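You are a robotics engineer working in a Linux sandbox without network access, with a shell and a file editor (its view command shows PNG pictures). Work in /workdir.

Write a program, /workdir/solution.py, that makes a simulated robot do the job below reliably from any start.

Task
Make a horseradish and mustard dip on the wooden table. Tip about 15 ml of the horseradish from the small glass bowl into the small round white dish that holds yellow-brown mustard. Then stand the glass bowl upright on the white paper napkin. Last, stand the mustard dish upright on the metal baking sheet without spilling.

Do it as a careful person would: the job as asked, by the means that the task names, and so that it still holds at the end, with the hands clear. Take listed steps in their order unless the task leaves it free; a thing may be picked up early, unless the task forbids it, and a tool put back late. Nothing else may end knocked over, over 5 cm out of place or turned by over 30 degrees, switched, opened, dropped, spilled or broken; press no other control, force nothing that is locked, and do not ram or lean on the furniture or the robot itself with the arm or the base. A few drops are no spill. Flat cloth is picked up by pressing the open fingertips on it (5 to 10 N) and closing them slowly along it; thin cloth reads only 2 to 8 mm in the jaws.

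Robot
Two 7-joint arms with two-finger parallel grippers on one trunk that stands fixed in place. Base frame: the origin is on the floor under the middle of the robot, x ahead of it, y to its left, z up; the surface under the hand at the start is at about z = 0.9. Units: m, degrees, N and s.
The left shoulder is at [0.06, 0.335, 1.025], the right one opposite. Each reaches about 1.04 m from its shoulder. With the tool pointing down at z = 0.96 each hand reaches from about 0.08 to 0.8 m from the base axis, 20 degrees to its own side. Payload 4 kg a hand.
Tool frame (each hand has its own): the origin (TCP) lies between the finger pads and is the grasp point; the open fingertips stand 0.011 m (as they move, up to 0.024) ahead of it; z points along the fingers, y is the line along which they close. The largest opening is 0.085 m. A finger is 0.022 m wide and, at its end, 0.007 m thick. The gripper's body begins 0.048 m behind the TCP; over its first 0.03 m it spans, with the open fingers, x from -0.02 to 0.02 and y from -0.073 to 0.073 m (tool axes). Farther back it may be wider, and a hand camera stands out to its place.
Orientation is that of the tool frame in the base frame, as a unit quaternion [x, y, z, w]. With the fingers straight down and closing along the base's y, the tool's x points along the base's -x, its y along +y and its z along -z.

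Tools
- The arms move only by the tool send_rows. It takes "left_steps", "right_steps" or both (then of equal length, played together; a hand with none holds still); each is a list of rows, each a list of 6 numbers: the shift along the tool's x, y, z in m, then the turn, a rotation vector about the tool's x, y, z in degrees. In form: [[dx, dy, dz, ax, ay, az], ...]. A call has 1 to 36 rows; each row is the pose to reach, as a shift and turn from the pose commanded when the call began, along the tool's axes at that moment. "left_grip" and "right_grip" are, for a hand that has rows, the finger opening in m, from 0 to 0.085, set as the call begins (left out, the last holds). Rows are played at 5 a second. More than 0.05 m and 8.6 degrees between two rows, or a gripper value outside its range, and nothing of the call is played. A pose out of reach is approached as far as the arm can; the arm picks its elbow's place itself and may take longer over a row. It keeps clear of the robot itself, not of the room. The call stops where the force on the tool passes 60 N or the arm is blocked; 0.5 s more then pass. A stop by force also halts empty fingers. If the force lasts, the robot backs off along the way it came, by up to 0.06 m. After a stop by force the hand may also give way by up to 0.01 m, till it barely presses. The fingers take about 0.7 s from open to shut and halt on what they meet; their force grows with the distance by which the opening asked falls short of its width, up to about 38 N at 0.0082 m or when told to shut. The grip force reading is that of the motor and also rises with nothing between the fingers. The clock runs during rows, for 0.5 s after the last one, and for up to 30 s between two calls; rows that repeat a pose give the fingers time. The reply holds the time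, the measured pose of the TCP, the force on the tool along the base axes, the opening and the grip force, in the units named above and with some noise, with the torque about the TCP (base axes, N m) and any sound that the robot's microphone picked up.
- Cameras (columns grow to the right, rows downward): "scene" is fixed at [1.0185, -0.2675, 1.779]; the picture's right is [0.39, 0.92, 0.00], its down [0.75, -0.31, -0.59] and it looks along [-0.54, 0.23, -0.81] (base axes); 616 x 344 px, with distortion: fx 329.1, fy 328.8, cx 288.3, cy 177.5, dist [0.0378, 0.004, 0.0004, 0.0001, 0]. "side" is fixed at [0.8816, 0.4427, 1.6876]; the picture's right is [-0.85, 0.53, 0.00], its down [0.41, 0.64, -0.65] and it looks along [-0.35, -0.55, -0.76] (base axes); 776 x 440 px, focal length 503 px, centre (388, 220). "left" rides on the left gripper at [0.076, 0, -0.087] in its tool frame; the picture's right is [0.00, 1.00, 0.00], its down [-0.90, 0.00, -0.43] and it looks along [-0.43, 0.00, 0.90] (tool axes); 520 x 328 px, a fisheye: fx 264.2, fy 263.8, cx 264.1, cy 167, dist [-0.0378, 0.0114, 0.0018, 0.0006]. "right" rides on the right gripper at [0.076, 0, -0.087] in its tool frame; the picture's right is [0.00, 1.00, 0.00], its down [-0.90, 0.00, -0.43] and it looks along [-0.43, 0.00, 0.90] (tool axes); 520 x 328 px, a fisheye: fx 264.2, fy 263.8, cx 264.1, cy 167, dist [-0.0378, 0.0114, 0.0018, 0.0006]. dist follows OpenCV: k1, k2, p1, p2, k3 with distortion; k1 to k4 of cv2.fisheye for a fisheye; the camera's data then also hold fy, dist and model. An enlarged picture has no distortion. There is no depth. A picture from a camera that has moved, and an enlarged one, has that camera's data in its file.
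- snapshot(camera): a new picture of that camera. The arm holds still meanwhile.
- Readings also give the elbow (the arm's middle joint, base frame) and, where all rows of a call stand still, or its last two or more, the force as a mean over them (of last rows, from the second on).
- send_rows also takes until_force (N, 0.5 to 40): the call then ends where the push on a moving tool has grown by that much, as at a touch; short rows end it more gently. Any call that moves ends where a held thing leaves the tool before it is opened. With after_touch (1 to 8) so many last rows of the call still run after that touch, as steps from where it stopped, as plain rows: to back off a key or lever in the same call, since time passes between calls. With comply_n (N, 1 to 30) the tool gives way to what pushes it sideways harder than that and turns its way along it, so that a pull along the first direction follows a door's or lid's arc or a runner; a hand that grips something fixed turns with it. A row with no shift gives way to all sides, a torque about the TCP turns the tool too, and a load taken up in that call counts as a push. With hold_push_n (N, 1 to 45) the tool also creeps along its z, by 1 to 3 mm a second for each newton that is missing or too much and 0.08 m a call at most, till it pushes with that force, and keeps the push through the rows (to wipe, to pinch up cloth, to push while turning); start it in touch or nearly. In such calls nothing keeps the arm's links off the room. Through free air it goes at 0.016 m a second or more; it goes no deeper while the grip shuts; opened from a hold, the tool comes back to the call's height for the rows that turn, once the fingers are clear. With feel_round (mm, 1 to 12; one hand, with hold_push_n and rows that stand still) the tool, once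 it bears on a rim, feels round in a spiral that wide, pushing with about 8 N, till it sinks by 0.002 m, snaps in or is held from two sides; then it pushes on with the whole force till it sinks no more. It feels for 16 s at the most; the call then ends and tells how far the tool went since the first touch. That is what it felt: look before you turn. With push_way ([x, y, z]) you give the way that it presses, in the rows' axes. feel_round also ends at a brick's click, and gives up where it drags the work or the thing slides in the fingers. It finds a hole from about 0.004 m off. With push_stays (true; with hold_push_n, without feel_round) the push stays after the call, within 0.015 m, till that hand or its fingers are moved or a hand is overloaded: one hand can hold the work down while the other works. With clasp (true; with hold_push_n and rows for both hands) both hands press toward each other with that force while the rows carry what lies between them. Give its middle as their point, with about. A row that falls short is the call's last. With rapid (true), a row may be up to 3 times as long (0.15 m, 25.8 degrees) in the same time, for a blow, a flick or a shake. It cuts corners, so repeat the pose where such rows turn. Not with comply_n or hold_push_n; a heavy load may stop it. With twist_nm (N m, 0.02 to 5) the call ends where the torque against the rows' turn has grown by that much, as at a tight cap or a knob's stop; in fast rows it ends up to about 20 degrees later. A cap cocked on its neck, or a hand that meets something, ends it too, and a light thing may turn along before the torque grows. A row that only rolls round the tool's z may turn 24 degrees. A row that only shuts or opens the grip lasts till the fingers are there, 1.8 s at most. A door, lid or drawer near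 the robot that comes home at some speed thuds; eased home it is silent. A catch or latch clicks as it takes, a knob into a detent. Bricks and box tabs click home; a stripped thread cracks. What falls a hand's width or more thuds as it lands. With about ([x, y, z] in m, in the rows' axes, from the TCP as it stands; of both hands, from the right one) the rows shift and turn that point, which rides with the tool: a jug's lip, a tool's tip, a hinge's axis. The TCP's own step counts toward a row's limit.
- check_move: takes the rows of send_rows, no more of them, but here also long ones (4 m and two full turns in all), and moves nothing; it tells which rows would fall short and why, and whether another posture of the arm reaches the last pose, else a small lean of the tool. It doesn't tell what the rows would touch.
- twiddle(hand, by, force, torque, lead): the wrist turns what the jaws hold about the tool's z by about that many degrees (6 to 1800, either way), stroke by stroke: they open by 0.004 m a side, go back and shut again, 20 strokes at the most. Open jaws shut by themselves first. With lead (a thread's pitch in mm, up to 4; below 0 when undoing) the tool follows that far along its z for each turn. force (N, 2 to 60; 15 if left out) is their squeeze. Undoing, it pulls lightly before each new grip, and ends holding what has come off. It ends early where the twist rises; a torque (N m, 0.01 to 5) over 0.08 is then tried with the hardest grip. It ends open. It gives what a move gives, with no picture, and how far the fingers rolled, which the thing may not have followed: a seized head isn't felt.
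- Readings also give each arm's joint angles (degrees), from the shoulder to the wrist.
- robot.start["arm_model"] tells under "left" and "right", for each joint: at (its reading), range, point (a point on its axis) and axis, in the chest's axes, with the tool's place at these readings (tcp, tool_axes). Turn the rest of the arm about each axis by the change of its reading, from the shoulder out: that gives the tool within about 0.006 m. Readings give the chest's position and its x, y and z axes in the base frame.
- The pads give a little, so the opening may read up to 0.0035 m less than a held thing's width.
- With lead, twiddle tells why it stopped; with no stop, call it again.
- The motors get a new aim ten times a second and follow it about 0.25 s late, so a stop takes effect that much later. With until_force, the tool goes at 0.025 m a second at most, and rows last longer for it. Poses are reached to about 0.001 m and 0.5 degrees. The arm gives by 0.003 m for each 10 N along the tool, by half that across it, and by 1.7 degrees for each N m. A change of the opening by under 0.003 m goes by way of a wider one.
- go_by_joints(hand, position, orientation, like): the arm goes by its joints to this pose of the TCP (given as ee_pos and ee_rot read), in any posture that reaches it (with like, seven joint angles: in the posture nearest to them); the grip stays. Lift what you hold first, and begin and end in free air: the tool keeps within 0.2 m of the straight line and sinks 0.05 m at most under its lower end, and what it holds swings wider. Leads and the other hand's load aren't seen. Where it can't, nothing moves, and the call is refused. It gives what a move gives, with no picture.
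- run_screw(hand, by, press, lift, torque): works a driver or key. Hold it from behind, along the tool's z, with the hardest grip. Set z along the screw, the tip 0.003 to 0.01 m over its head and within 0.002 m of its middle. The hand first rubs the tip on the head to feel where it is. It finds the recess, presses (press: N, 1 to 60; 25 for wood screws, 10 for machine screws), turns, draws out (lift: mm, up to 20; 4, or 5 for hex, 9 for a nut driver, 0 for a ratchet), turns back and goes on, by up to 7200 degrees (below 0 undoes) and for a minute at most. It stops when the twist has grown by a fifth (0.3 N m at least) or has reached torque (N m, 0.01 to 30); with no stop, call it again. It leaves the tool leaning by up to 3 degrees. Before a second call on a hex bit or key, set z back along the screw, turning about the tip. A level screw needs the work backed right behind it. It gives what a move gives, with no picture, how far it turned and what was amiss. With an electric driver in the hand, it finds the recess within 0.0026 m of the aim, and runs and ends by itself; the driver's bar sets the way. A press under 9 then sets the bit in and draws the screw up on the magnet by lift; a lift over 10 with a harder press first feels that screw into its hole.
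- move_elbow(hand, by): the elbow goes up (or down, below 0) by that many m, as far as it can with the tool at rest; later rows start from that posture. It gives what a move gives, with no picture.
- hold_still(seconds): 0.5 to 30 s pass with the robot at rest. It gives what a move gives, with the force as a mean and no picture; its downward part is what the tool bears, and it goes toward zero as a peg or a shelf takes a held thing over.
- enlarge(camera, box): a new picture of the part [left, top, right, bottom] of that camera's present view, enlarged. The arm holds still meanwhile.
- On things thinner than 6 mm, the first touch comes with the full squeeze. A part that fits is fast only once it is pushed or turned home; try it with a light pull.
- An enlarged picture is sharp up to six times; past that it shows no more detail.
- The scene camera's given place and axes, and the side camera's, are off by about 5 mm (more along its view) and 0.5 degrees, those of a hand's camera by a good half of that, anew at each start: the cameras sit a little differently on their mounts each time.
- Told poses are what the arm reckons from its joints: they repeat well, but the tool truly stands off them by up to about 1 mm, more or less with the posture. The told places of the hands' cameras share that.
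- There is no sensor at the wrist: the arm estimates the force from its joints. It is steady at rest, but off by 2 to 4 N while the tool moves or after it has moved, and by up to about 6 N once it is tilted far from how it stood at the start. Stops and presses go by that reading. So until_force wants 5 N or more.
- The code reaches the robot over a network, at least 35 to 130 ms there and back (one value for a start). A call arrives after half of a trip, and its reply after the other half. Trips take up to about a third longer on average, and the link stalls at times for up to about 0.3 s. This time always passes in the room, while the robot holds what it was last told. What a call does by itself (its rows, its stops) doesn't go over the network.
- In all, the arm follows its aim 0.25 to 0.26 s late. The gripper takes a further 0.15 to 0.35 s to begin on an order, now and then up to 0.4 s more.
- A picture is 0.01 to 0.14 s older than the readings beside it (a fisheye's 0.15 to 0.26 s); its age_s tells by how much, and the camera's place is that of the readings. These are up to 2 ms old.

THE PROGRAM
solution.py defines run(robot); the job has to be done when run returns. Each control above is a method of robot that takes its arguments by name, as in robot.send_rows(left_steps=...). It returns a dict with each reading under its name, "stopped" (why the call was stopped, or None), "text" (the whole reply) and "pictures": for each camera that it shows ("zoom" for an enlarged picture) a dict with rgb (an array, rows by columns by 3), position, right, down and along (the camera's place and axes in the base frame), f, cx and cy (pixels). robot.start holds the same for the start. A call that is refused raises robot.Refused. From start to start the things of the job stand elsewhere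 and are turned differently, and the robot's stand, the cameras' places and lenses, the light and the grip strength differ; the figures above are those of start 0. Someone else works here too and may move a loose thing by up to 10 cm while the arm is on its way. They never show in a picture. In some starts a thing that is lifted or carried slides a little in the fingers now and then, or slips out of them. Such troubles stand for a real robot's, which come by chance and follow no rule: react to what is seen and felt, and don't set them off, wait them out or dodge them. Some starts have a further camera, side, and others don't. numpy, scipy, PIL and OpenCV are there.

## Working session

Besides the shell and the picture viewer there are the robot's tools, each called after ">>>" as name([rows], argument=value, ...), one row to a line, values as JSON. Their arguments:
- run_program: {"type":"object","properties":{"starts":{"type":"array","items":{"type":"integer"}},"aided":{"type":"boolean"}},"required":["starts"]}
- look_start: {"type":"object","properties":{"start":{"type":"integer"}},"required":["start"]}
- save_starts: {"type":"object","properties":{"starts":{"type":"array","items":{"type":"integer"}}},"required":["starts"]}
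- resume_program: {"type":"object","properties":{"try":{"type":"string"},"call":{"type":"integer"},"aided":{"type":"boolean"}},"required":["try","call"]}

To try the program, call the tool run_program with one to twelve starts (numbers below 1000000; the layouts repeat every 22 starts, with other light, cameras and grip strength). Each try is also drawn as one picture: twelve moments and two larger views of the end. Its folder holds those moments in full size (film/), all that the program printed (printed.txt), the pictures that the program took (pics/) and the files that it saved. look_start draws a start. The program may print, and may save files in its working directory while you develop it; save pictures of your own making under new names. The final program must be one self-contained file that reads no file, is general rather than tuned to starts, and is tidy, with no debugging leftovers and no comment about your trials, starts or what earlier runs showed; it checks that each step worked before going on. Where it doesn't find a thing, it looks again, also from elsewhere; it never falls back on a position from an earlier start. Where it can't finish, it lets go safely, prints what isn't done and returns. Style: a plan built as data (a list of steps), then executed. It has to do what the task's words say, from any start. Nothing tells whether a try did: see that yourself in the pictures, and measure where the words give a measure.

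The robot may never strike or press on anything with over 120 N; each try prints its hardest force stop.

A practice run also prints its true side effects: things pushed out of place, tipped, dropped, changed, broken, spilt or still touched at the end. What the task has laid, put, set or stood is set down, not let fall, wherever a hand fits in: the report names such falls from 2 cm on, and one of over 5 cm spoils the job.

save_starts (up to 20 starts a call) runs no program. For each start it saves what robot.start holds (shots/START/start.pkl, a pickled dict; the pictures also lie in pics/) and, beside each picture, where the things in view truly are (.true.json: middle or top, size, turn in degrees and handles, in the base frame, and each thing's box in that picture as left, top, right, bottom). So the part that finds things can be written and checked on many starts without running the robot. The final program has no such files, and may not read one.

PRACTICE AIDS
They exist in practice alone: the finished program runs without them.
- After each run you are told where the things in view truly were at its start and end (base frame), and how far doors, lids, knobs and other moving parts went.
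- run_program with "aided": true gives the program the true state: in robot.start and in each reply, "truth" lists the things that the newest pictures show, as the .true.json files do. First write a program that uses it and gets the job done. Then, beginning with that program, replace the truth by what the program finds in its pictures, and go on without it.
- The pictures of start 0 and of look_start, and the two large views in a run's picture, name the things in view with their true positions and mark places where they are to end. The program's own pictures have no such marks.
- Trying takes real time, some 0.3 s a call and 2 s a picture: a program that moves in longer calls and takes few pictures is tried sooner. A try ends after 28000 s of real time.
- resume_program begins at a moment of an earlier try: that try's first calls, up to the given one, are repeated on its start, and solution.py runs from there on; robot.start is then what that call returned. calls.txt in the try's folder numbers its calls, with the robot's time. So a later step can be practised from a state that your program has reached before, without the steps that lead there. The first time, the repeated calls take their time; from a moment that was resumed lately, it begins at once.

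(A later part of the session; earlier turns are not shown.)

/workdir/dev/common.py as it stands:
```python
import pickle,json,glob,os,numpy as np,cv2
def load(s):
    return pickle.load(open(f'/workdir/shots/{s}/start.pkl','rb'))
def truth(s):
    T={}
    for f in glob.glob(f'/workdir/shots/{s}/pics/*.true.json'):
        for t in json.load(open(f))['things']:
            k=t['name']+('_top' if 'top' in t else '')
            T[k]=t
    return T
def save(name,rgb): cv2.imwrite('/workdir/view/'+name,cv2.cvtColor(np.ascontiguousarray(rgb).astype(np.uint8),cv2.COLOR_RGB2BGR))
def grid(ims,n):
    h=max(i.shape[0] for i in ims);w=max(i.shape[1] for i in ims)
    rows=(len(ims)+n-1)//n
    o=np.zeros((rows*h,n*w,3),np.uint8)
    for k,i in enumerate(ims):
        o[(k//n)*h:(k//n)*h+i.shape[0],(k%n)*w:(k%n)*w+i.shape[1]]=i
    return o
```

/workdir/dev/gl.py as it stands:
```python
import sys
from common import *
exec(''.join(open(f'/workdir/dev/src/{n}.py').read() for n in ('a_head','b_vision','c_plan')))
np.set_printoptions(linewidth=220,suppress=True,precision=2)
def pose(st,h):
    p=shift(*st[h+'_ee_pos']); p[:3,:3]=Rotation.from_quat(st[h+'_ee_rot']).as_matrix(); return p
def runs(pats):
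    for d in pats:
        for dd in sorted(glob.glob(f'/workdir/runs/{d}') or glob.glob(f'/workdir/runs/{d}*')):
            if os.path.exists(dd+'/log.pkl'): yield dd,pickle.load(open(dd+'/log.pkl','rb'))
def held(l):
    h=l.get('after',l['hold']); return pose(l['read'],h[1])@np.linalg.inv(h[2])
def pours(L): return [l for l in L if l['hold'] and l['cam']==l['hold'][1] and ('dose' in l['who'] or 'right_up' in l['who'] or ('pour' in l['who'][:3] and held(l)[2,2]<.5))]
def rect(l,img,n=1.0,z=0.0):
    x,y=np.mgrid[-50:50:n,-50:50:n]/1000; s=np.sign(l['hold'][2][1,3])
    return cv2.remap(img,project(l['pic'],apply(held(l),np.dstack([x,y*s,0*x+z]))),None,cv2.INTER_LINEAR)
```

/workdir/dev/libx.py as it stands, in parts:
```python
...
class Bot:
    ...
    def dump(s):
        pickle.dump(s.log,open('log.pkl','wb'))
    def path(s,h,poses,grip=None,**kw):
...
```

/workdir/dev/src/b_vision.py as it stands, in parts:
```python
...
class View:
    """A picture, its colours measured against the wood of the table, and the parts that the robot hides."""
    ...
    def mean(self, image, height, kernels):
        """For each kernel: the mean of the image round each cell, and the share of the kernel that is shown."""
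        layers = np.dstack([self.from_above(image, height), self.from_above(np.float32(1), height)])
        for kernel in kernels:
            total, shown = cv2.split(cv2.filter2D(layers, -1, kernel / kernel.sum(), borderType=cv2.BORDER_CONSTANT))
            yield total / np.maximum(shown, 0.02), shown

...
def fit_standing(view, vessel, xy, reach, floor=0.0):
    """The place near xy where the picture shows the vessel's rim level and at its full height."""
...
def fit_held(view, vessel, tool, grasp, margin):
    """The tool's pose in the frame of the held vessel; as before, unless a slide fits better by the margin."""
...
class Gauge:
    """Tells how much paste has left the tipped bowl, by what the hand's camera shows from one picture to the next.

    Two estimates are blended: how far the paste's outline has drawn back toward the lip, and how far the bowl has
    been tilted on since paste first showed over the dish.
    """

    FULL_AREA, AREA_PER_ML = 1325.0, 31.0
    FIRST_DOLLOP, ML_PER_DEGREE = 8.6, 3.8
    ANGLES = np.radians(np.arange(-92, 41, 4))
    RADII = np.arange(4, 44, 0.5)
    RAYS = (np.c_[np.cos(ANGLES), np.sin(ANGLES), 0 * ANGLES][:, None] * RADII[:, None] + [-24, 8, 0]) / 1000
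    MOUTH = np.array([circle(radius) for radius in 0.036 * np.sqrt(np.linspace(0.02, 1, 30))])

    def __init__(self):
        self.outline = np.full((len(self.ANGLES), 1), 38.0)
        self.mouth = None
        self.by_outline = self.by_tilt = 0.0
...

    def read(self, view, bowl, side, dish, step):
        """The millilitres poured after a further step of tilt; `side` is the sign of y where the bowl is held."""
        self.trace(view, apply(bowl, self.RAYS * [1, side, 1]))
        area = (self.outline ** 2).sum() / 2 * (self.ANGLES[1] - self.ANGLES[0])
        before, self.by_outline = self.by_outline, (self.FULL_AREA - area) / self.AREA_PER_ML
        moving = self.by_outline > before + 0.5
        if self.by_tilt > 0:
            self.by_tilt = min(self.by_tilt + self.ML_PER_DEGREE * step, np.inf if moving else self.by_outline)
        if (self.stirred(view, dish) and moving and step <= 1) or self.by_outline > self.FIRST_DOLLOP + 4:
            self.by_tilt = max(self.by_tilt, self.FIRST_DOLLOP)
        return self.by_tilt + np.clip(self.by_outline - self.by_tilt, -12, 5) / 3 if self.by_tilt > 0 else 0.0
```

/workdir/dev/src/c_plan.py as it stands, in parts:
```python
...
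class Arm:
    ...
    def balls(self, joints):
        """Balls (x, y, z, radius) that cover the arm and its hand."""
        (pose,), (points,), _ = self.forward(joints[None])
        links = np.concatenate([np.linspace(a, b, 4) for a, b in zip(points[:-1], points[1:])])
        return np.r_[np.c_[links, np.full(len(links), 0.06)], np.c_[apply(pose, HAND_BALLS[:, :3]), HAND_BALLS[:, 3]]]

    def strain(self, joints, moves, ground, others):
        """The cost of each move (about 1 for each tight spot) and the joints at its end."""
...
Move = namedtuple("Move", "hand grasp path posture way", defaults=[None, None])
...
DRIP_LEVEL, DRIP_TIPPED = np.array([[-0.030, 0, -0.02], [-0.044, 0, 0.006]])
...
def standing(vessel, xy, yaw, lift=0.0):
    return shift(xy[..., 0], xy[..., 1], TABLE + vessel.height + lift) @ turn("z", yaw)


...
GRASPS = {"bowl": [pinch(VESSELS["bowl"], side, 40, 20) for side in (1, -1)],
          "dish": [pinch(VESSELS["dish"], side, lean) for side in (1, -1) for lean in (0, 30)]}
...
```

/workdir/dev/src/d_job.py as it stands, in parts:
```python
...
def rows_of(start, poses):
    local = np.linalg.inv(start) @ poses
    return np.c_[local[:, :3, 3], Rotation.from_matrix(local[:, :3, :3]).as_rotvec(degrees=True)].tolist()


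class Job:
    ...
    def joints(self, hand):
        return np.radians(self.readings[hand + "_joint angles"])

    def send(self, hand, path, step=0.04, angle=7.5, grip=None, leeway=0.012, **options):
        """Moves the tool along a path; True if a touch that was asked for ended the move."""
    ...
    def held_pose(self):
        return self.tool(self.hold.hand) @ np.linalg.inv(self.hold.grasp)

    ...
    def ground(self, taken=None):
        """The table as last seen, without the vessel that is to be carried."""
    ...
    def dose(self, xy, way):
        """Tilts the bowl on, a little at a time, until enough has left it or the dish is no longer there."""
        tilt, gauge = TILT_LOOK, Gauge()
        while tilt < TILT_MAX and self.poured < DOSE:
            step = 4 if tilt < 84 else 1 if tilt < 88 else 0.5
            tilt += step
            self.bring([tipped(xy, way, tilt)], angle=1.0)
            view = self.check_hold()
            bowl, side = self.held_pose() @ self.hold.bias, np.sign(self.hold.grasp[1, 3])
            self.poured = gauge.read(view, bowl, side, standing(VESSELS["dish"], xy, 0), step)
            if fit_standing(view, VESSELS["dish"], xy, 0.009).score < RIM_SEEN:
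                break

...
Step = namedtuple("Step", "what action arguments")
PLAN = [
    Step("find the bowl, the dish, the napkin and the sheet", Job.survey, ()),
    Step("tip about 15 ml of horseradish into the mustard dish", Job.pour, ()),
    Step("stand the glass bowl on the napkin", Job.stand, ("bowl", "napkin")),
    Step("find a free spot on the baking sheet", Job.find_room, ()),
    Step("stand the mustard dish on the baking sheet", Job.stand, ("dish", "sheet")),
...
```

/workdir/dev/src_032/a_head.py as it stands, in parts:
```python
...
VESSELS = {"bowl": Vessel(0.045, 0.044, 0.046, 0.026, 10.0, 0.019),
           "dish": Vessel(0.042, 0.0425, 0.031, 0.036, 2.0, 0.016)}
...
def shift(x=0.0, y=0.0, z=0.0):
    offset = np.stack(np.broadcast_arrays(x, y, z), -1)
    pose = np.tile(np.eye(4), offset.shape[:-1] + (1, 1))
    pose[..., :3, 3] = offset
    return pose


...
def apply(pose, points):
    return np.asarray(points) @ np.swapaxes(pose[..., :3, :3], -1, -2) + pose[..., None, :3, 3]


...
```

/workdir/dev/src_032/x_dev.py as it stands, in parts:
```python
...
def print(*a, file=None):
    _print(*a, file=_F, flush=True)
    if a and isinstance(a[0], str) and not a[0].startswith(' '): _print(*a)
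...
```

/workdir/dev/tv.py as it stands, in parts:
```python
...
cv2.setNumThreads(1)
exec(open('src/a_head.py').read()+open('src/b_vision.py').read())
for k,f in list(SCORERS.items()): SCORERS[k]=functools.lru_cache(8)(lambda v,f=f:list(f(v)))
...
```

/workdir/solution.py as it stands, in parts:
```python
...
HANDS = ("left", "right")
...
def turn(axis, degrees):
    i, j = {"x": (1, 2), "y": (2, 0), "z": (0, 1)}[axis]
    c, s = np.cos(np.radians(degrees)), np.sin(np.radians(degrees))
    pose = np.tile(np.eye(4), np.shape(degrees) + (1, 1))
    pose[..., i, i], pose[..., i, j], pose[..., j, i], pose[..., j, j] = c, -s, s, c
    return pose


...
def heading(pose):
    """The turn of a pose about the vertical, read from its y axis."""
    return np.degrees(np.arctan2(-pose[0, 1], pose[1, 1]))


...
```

View /workdir/view/sheet.png

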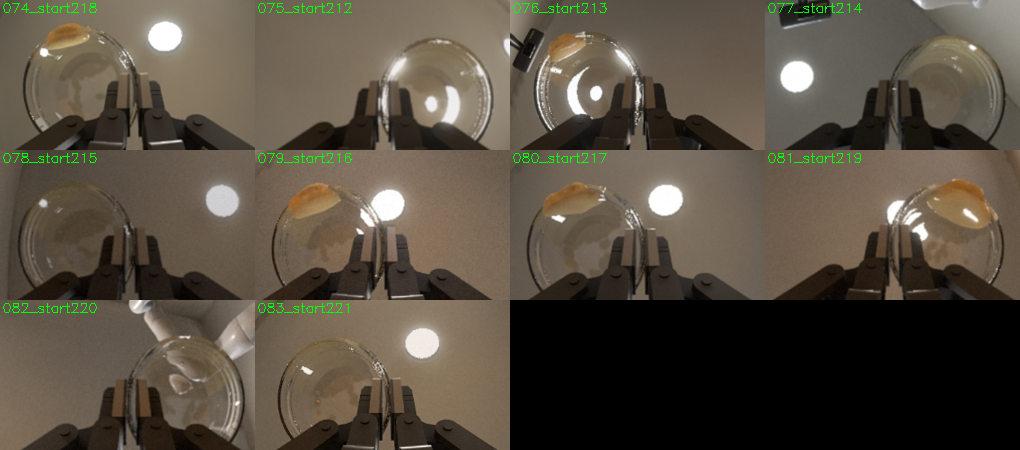

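>>> save_starts(starts=[200,201,202,203,204,205,206,207,208,209,210])

```text
shots/200: start.pkl, pics/000_scene.true.json, pics/000_right.true.json, pics/000_left.true.json, pics/000_side.true.json
shots/201: start.pkl, pics/000_scene.true.json, pics/000_right.true.json, pics/000_left.true.json, pics/000_side.true.json
shots/202: start.pkl, pics/000_scene.true.json, pics/000_right.true.json, pics/000_left.true.json, pics/000_side.true.json
shots/203: start.pkl, pics/000_scene.true.json, pics/000_right.true.json, pics/000_left.true.json, pics/000_side.true.json
shots/204: start.pkl, pics/000_scene.true.json, pics/000_right.true.json, pics/000_left.true.json, pics/000_side.true.json
shots/205: start.pkl, pics/000_scene.true.json, pics/000_right.true.json, pics/000_left.true.json, pics/000_side.true.json
shots/206: start.pkl, pics/000_scene.true.json, pics/000_right.true.json, pics/000_left.true.json, pics/000_side.true.json
shots/207: start.pkl, pics/000_scene.true.json, pics/000_right.true.json, pics/000_left.true.json, pics/000_side.true.json
shots/208: start.pkl, pics/000_scene.true.json, pics/000_right.true.json, pics/000_left.true.json, pics/000_side.true.json
shots/209: start.pkl, pics/000_scene.true.json, pics/000_right.true.json, pics/000_left.true.json, pics/000_side.true.json
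shots/210: start.pkl, pics/000_scene.true.json, pics/000_right.true.json, pics/000_left.true.json, pics/000_side.true.json
```

>>> save_starts(starts=[211,212,213,214,215,216,217,218,219,220,221])

```text
shots/211: start.pkl, pics/000_scene.true.json, pics/000_right.true.json, pics/000_left.true.json, pics/000_side.true.json
shots/212: start.pkl, pics/000_scene.true.json, pics/000_right.true.json, pics/000_left.true.json, pics/000_side.true.json
shots/213: start.pkl, pics/000_scene.true.json, pics/000_right.true.json, pics/000_left.true.json, pics/000_side.true.json
shots/214: start.pkl, pics/000_scene.true.json, pics/000_right.true.json, pics/000_left.true.json, pics/000_side.true.json
shots/215: start.pkl, pics/000_scene.true.json, pics/000_right.true.json, pics/000_left.true.json, pics/000_side.true.json
shots/216: start.pkl, pics/000_scene.true.json, pics/000_right.true.json, pics/000_left.true.json, pics/000_side.true.json
shots/217: start.pkl, pics/000_scene.true.json, pics/000_right.true.json, pics/000_left.true.json, pics/000_side.true.json
shots/218: start.pkl, pics/000_scene.true.json, pics/000_right.true.json, pics/000_left.true.json, pics/000_side.true.json
shots/219: start.pkl, pics/000_scene.true.json, pics/000_right.true.json, pics/000_left.true.json, pics/000_side.true.json
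shots/220: start.pkl, pics/000_scene.true.json, pics/000_right.true.json, pics/000_left.true.json, pics/000_side.true.json
shots/221: start.pkl, pics/000_scene.true.json, pics/000_right.true.json, pics/000_left.true.json, pics/000_side.true.json
```

```bash
cd /workdir; ls runs/073_start215/pics | grep png | tr '\n' ' '; echo; cat runs/073_start215/pics/$(ls runs/073_start215/pics | grep json | sed -n 12p) | head -c 900; echo; sed -n 8,30p runs/073_start215/calls.txt | tr '\n' ';'; ls runs | head -80 | tr '\n' ' '
```

```text
000_left.png 000_right.png 000_scene.png 000_side.png 004_scene.png 005_side.png 009_right.png 011_right.png 016_right.png 019_right.png 022_right.png 025_right.png 027_right.png 029_right.png 032_right.png 034_right.png 036_right.png 038_right.png 041_right.png 043_right.png 045_right.png 047_right.png 050_right.png 052_right.png 054_right.png 056_right.png 059_right.png 061_right.png 063_right.png 065_right.png 068_right.png 070_right.png 072_right.png 074_right.png 077_right.png 079_right.png 083_right.png 087_right.png 091_right.png 094_right.png 096_scene.png 097_side.png 104_right.png 105_right.png 106_scene.png 107_side.png 111_right.png 116_left.png 119_left.png 123_left.png 125_left.png 129_left.png 130_scene.png 131_side.png 138_left.png 139_left.png 140_scene.png 141_side.png 
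{"position": [0.6034, -0.0518, 1.0495], "right": [0.8008, 0.5355, 0.2683], "down": [0.1527, -0.6156, 0.7731], "along": [0.5792, -0.5782, -0.5747], "f": 264.2, "cx": 264.1, "cy": 167.0, "fy": 263.8, "dist": [-0.0378, 0.0114, 0.0018, 0.0006], "model": "fisheye", "age_s": 0.224}
8 42.5 s send_rows;9 42.5 s snapshot;10 44.0 s send_rows;11 46.3 s send_rows;12 47.7 s send_rows;13 47.8 s snapshot;14 50.0 s send_rows;15 50.1 s snapshot;16 50.9 s check_move;17 54.8 s send_rows;18 54.9 s snapshot;19 59.8 s send_rows;20 59.9 s snapshot;21 62.0 s send_rows;22 62.1 s snapshot;23 64.2 s send_rows;24 64.2 s snapshot;25 66.0 s send_rows;26 66.1 s snapshot;27 67.4 s send_rows;28 67.4 s snapshot;29 68.9 s send_rows;30 68.9 s snapshot;003_start0 004_start0 005_start0 006_start0 007_start0 008_start0 008_start22 008_start44 009_start22 011_start22 012_start22 013_start22 014_start1 014_start22 015_start1 016_start2 016_start3 016_start4 016_start5 016_start6 016_start7 017_start2 017_start3 017_start4 017_start5 017_start6 017_start7 018_start10 018_start11 018_start8 018_start9 019_start12 019_start13 019_start14 019_start15 019_start16 019_start17 020_start18 020_start19 020_start20 020_start21 020_start34 020_start36 021_start34 022_start34 023_start34 024_start34 025_start16 025_start20 025_start34 025_start4 026_start0 026_start1 026_start11 026_start8 027_start4 028_start1 028_start12 028_start13 028_start14 028_start16 028_start4 029_start15 029_start2 029_start7 029_start9 030_start1 030_start15 030_start18 030_start2 030_start5 030_start7 031_start1 031_start15 031_start2 032_start15 032_start18 032_start2 032_start9 033_start200 
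```

```bash
cd /workdir/dev; cat > rp.py <<'E'
# replays the pours of unaided runs from their saved pictures
from gl import *
import json
from common import load as load_start
def campose(c):
    p=shift(*c['position']); p[:3,:3]=Rotation.from_matrix(np.c_[c['right'],c['down'],c['along']]).as_matrix(); return p
def pour_of(d):
    s=int(d.split('start')[-1]); st=load_start(s)
    calls=[l.split() for l in open(d+'/calls.txt') if l[0].isdigit()]
    files=[f for f in sorted(glob.glob(d+'/pics/*.png')) if not os.path.basename(f).startswith('000')]
    snaps=[i for i,c in enumerate(calls) if c[3]=='snapshot']; assert len(files)==len(snaps),(len(files),len(snaps))
    H=[i for i,c in enumerate(calls) if c[3]=='hold_still'][0]; last=max(k for k,i in enumerate(snaps) if i<H)
    hand=files[last].split('_')[-1][:-4]; mount=np.linalg.inv(pose(st,hand))@campose(st['pictures'][hand])
    def cam(k):
        c={a:(np.array(v) if isinstance(v,list) else v) for a,v in json.load(open(files[k][:-4]+'.json')).items()}; c['rgb']=cv2.imread(files[k])[...,::-1].copy(); return c
    def tool(k): return campose(cam(k))@np.linalg.inv(mount)
    g=min(GRASPS['bowl'],key=lambda g:abs((tool(last)@np.linalg.inv(g))[2,1]))
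    tilt=lambda k:np.degrees(np.arccos(min(1,(tool(k)@np.linalg.inv(g))[2,2])))
    k=last
    while tilt(k-1)>60: k-=1
    V=VESSELS['bowl']; seen=fit_held(View(cam(k-3)),V,tool(k-3),g,0.0); bias=g@np.linalg.inv(seen); grasp=g; out=[]
    for j in range(k-2,last+4):
        v=View(cam(j)); grasp=bias@fit_held(v,V,tool(j),np.linalg.inv(bias)@grasp,.08)
        if j==k:
            lip=apply(tool(j)@np.linalg.inv(grasp),[DRIP_TIPPED])[0,:2]; xy=fit_standing(v,VESSELS['dish'],lip,.03).xy
        if j>=k: out.append(dict(pic=v.camera,bowl=tool(j)@np.linalg.inv(grasp)@bias,side=np.sign(g[1,3]),tilt=tilt(j),xy=xy,t=float(calls[snaps[j]][1]),kind='look' if j==k else 'dose' if j<=last else 'back'))
    return out
if __name__=='__main__':
    from multiprocessing import Pool
    D=sorted(d for p in sys.argv[2:] for d in glob.glob(f'/workdir/runs/{p}*'))
    with Pool(4) as P: R=P.map(pour_of,D)
    pickle.dump({int(d.split('start')[-1]):r for d,r in zip(D,R)},open(sys.argv[1],'wb'))
E
time python rp.py /tmp/pours.pkl 033 073
cat > rq.py <<'E'
from gl import *
P=pickle.load(open('/tmp/pours.pkl','rb'))
TRUE={200:17,201:15,202:14,203:15,204:13,205:16,206:13,207:11.5,208:12.5,209:16.5,210:14,212:14,214:14,215:11,216:13,217:15,218:18.5,219:12,220:11,221:14}
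if __name__=='__main__':
  for s,L in sorted(P.items(),key=lambda p:TRUE.get(p[0],0)):
    G=Gauge(); t=72; tr=[]
    for l in L:
        if l['kind']=='look': continue
        step=4 if t<84 else 1 if t<88 else .5
        if l['kind']=='dose': t+=step
        v=View(l['pic']); r=G.read(v,l['bowl'],l['side'],standing(VESSELS['dish'],l['xy'],0),step)
        if l['kind']=='dose': tr.append((t,G.by_outline,G.by_tilt,r))
        else: back=G.by_outline; break
    print(s,TRUE.get(s),'tilt',t,'start %.0f'%np.mean([x[1] for x in tr[:3]]),'| outline',' '.join('%.0f'%x[1] for x in tr[-9:]),'back %.0f'%back,'| tilt',' '.join('%.0f'%x[2] for x in tr[-7:]),'| read %.1f %.1f'%(tr[-2][3],tr[-1][3]))
E
python rq.py
```

```text
211 None tilt 100.0 start -8 | outline 5 5 5 5 5 8 13 16 18 back 20 | tilt 0 0 0 9 10 12 14 | read 13.6 15.6
213 None tilt 99.5 start -4 | outline 4 5 5 4 4 9 13 16 17 back 19 | tilt 0 0 0 9 10 12 14 | read 13.5 15.2
215 11 tilt 96.5 start -6 | outline 1 2 7 11 13 13 15 15 17 back 16 | tilt 9 10 12 13 15 17 18 | read 16.1 18.0
220 11 tilt 96.0 start -6 | outline 1 2 2 6 10 13 15 17 19 back 19 | tilt 0 0 9 10 12 14 16 | read 15.3 17.1
207 11.5 tilt 96.0 start -9 | outline -7 -7 -8 -0 5 10 15 13 14 back 13 | tilt 0 0 9 10 12 13 14 | read 13.5 13.8
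219 12 tilt 94.5 start -2 | outline 1 1 3 6 10 12 14 14 16 back 18 | tilt 0 0 9 10 12 14 16 | read 14.3 16.1
208 12.5 tilt 100.0 start -7 | outline 1 1 1 1 1 6 11 14 17 back 15 | tilt 0 0 0 9 10 12 14 | read 13.0 15.1
204 13 tilt 99.5 start -5 | outline 5 4 3 3 3 8 14 17 19 back 21 | tilt 0 0 0 9 10 12 14 | read 13.9 15.7
206 13 tilt 95.5 start -7 | outline 2 2 2 5 9 11 13 15 16 back 19 | tilt 0 0 9 10 12 14 16 | read 14.5 16.2
216 13 tilt 95.0 start -4 | outline -1 -1 -1 3 8 12 14 16 17 back 18 | tilt 0 0 9 10 12 14 16 | read 14.8 16.3
202 14 tilt 101.5 start -5 | outline 1 1 2 4 6 10 13 14 15 back 16 | tilt 0 0 9 10 12 14 16 | read 14.2 15.8
210 14 tilt 94.5 start 9 | outline 9 9 9 9 9 13 15 18 19 back 21 | tilt 0 0 0 9 10 12 14 | read 14.1 16.0
212 14 tilt 100.0 start -1 | outline 5 5 5 5 5 9 14 19 20 back 22 | tilt 0 0 0 9 10 12 14 | read 14.1 16.0
214 14 tilt 100.5 start 1 | outline 10 10 10 11 12 16 17 19 20 back 21 | tilt 0 0 9 10 12 14 16 | read 15.7 17.4
221 14 tilt 95.5 start -6 | outline 2 2 2 8 12 13 15 16 17 back 18 | tilt 0 0 9 10 12 14 16 | read 14.8 16.6
201 15 tilt 101.0 start -4 | outline 10 10 10 10 10 14 16 18 20 back 21 | tilt 0 0 0 9 10 12 14 | read 14.1 16.0
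203 15 tilt 99.5 start -4 | outline 8 8 8 8 8 11 16 19 21 back 23 | tilt 0 0 0 9 10 12 14 | read 14.1 16.0
217 15 tilt 100.5 start -7 | outline 3 4 4 4 4 7 13 16 17 back 17 | tilt 0 0 0 9 10 12 14 | read 13.5 15.3
205 16 tilt 96.5 start -4 | outline 1 4 8 10 12 12 14 14 16 back 15 | tilt 9 10 12 12 14 14 16 | read 13.9 15.9
209 16.5 tilt 101.0 start -3 | outline 7 6 6 6 6 11 14 18 20 back 21 | tilt 0 0 0 9 10 12 14 | read 14.1 16.0
200 17 tilt 101.5 start -4 | outline 6 6 6 6 6 12 15 19 21 back 21 | tilt 0 0 0 9 10 12 14 | read 14.1 16.0
218 18.5 tilt 100.5 start -7 | outline 1 1 1 3 9 14 16 18 20 back 21 | tilt 0 0 9 10 12 14 16 | read 15.4 17.4
real	0m27.891s
user	0m51.432s
sys	0m2.225s
```

```bash
cd /workdir/dev; cp -r src src_033; grep -n "FIRST_DOLLOP\|gauge.read\|def read\|millilitres poured" src/*.py; python - <<'E'
p='src/b_vision.py'; s=open(p).read()
s=s.replace('''    been tilted on since paste first showed over the dish.
''','''    been tilted on since paste first showed over the dish. The steeper the bowl is by then, the more falls at once.
''')
s=s.replace('''    FIRST_DOLLOP, ML_PER_DEGREE = 8.6, 3.8
''','''    DOLLOP_TILTS, DOLLOPS = (93.0, 99.0), (5.0, 8.6)
    ML_PER_DEGREE, SURELY_OUT = 3.8, 12.6
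''')
s=s.replace('''    def read(self, view, bowl, side, dish, step):
        """The millilitres poured after a further step of tilt; `side` is the sign of y where the bowl is held."""''','''    def read(self, view, bowl, side, dish, tilt, step):
        """The millilitres poured after a further step to this tilt; `side` is the sign of y where the bowl is held."""''')
s=s.replace('''self.by_outline > self.FIRST_DOLLOP + 4:
            self.by_tilt = max(self.by_tilt, self.FIRST_DOLLOP)''','''self.by_outline > self.SURELY_OUT:
            self.by_tilt = max(self.by_tilt, np.interp(tilt, self.DOLLOP_TILTS, self.DOLLOPS))''')
open(p,'w').write(s)
p='src/d_job.py'; s=open(p).read()
s=s.replace('xy, 0), step)','xy, 0), tilt, step)')
open(p,'w').write(s)
p='src/c_plan.py'; s=open(p).read()
if not s.startswith('\n\n'): open(p,'w').write('\n'+s)
E
cat > src/x_dose.py <<'E'

# real pour into the dish, then the rest is emptied on the table
def _empty(self):
    hand, g, robot = self.hold.hand, self.hold.grasp, self.robot
    B = self.held_pose(); best = []
    def ways():
        for last, up in ((168, .2), (162, .13), (147, .09)):
            for a in (0, -45, 45, -90, 90, 135, -135, 180):
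                for yaw in (0, -40, 40, -80, 80, -120, 120):
                    xy = B[:2, 3] + turn('z', a)[:2, :2] @ [-.03, .15]
                    P = standing(VESSELS['bowl'], xy, heading(B) + yaw, up + .04)
                    path = np.array([shift(z=.07) @ B, P] + [P @ turn('y', -t) for t in np.linspace(0, last, 8)[1:]]) @ g
                    yield Move(hand, g, path, self.joints(hand))
    moves = list(ways()); other, = set(HANDS) - {hand}
    cost = self.arms[hand].strain(np.array([m.posture for m in moves]), moves, self.ground('bowl'), self.arms[other].balls(self.parked[other]))[0]
    cost = cost + np.repeat([0, 1, 3], len(moves) // 3)
    for k in np.argsort(cost)[:25]:
        if 'fall short' not in robot.check_move(**{hand + '_steps': rows_of(self.tool(hand), moves[k].path)})['text']: best = moves[k].path; break
    if not len(best): _print('no way'); return
    self.send(hand, best[:2], .025, 5, leeway=.1)
    self.send(hand, best[2:], .045, 8, leeway=.3)
    self.readings = robot.hold_still(seconds=6)
    cv2.imwrite('end.png', robot.snapshot(camera=hand)['pictures'][hand]['rgb'][..., ::-1])
_read2 = Gauge.read; _G = []
def _rd2(self, *a):
    r = _read2(self, *a); _G.append((a[-2], round(self.by_outline), round(self.by_tilt), round(r, 1))); return r
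Gauge.read = _rd2
def _last(self):
    _print('first', min(g[0] for g in _G if g[2] > 0), 'end', *_G[-1])
    try: _empty(self)
    except Exception as e: _print('empty', repr(e))
PLAN[:] = PLAN[:2]
LAST = Step('empty', _last, ())
E
./mk.sh; diff clean_033.py ../solution.py; awk 'length>120' ../solution.py; ./mk.sh x_dev.py x_dose.py; sed -i "s/l\['xy'\],0),step)/l['xy'],0),t,step)/" rq.py; python rq.py | cut -d'|' -f1,3,4
```

```text
src/b_vision.py:253:    FIRST_DOLLOP, ML_PER_DEGREE = 8.6, 3.8
src/b_vision.py:290:    def read(self, view, bowl, side, dish, step):
src/b_vision.py:291:        """The millilitres poured after a further step of tilt; `side` is the sign of y where the bowl is held."""
src/b_vision.py:298:        if (self.stirred(view, dish) and moving and step <= 1) or self.by_outline > self.FIRST_DOLLOP + 4:
src/b_vision.py:299:            self.by_tilt = max(self.by_tilt, self.FIRST_DOLLOP)
src/d_job.py:403:            self.poured = gauge.read(view, bowl, side, standing(VESSELS["dish"], xy, 0), step)
built
333c333
<     been tilted on since paste first showed over the dish.
---
>     been tilted on since paste first showed over the dish. The steeper the bowl is by then, the more falls at once.
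337c337,338
<     FIRST_DOLLOP, ML_PER_DEGREE = 8.6, 3.8
---
>     DOLLOP_TILTS, DOLLOPS = (93.0, 99.0), (5.0, 8.6)
>     ML_PER_DEGREE, SURELY_OUT = 3.8, 12.6
374,375c375,376
<     def read(self, view, bowl, side, dish, step):
<         """The millilitres poured after a further step of tilt; `side` is the sign of y where the bowl is held."""
---
>     def read(self, view, bowl, side, dish, tilt, step):
>         """The millilitres poured after a further step to this tilt; `side` is the sign of y where the bowl is held."""
382,383c383,384
<         if (self.stirred(view, dish) and moving and step <= 1) or self.by_outline > self.FIRST_DOLLOP + 4:
<             self.by_tilt = max(self.by_tilt, self.FIRST_DOLLOP)
---
>         if (self.stirred(view, dish) and moving and step <= 1) or self.by_outline > self.SURELY_OUT:
>             self.by_tilt = max(self.by_tilt, np.interp(tilt, self.DOLLOP_TILTS, self.DOLLOPS))
385a387
> 
1070c1072
<             self.poured = gauge.read(view, bowl, side, standing(VESSELS["dish"], xy, 0), step)
---
>             self.poured = gauge.read(view, bowl, side, standing(VESSELS["dish"], xy, 0), tilt, step)
built
211 None tilt 100.0 start -8 | tilt 0 0 0 8 10 12 14 | read 13.4 15.4
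213 None tilt 99.5 start -4 | tilt 0 0 0 8 10 12 14 | read 13.1 14.8
215 11 tilt 96.5 start -6 | tilt 5 7 9 11 13 15 17 | read 15.0 16.9
220 11 tilt 96.0 start -6 | tilt 0 0 6 8 9 11 13 | read 13.0 14.9
207 11.5 tilt 96.0 start -9 | tilt 0 0 6 8 9 11 13 | read 12.0 13.4
219 12 tilt 94.5 start -2 | tilt 0 0 5 7 9 11 13 | read 11.9 13.7
208 12.5 tilt 100.0 start -7 | tilt 0 0 0 8 10 12 14 | read 12.8 14.9
204 13 tilt 99.5 start -5 | tilt 0 0 0 8 10 12 14 | read 13.5 15.3
206 13 tilt 95.5 start -7 | tilt 0 0 5 7 9 11 13 | read 12.3 14.0
216 13 tilt 95.0 start -4 | tilt 0 0 5 7 9 11 13 | read 12.4 13.9
202 14 tilt 101.5 start -5 | tilt 0 0 9 10 12 14 16 | read 14.2 15.8
210 14 tilt 94.5 start 9 | tilt 0 0 0 5 7 9 11 | read 10.5 12.4
212 14 tilt 100.0 start -1 | tilt 0 0 0 8 10 12 14 | read 13.8 15.7
214 14 tilt 100.5 start 1 | tilt 0 0 8 10 12 14 16 | read 15.5 17.2
221 14 tilt 95.5 start -6 | tilt 0 0 5 7 9 11 13 | read 12.6 14.4
201 15 tilt 101.0 start -4 | tilt 0 0 0 9 10 12 14 | read 14.1 16.0
203 15 tilt 99.5 start -4 | tilt 0 0 0 8 10 12 14 | read 13.5 15.4
217 15 tilt 100.5 start -7 | tilt 0 0 0 9 10 12 14 | read 13.5 15.3
205 16 tilt 96.5 start -4 | tilt 5 7 9 11 13 14 16 | read 13.9 15.9
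209 16.5 tilt 101.0 start -3 | tilt 0 0 0 9 10 12 14 | read 14.1 16.0
200 17 tilt 101.5 start -4 | tilt 0 0 0 9 10 12 14 | read 14.1 16.0
218 18.5 tilt 100.5 start -7 | tilt 0 0 8 10 12 14 16 | read 15.2 17.2
```

```bash
cd /workdir/dev; sed -i 's/(93.0, 99.0), (5.0, 8.6)/(93.0, 98.0), (5.0, 8.6)/; s/"""The millilitres poured after a further step to this tilt; `side` is the sign of y where the bowl is held."""/"""The millilitres poured after a step to this tilt; `side` is the sign of y where the bowl is held."""/' src/b_vision.py; ./mk.sh x_dev.py x_dose.py
```

```text
built
```

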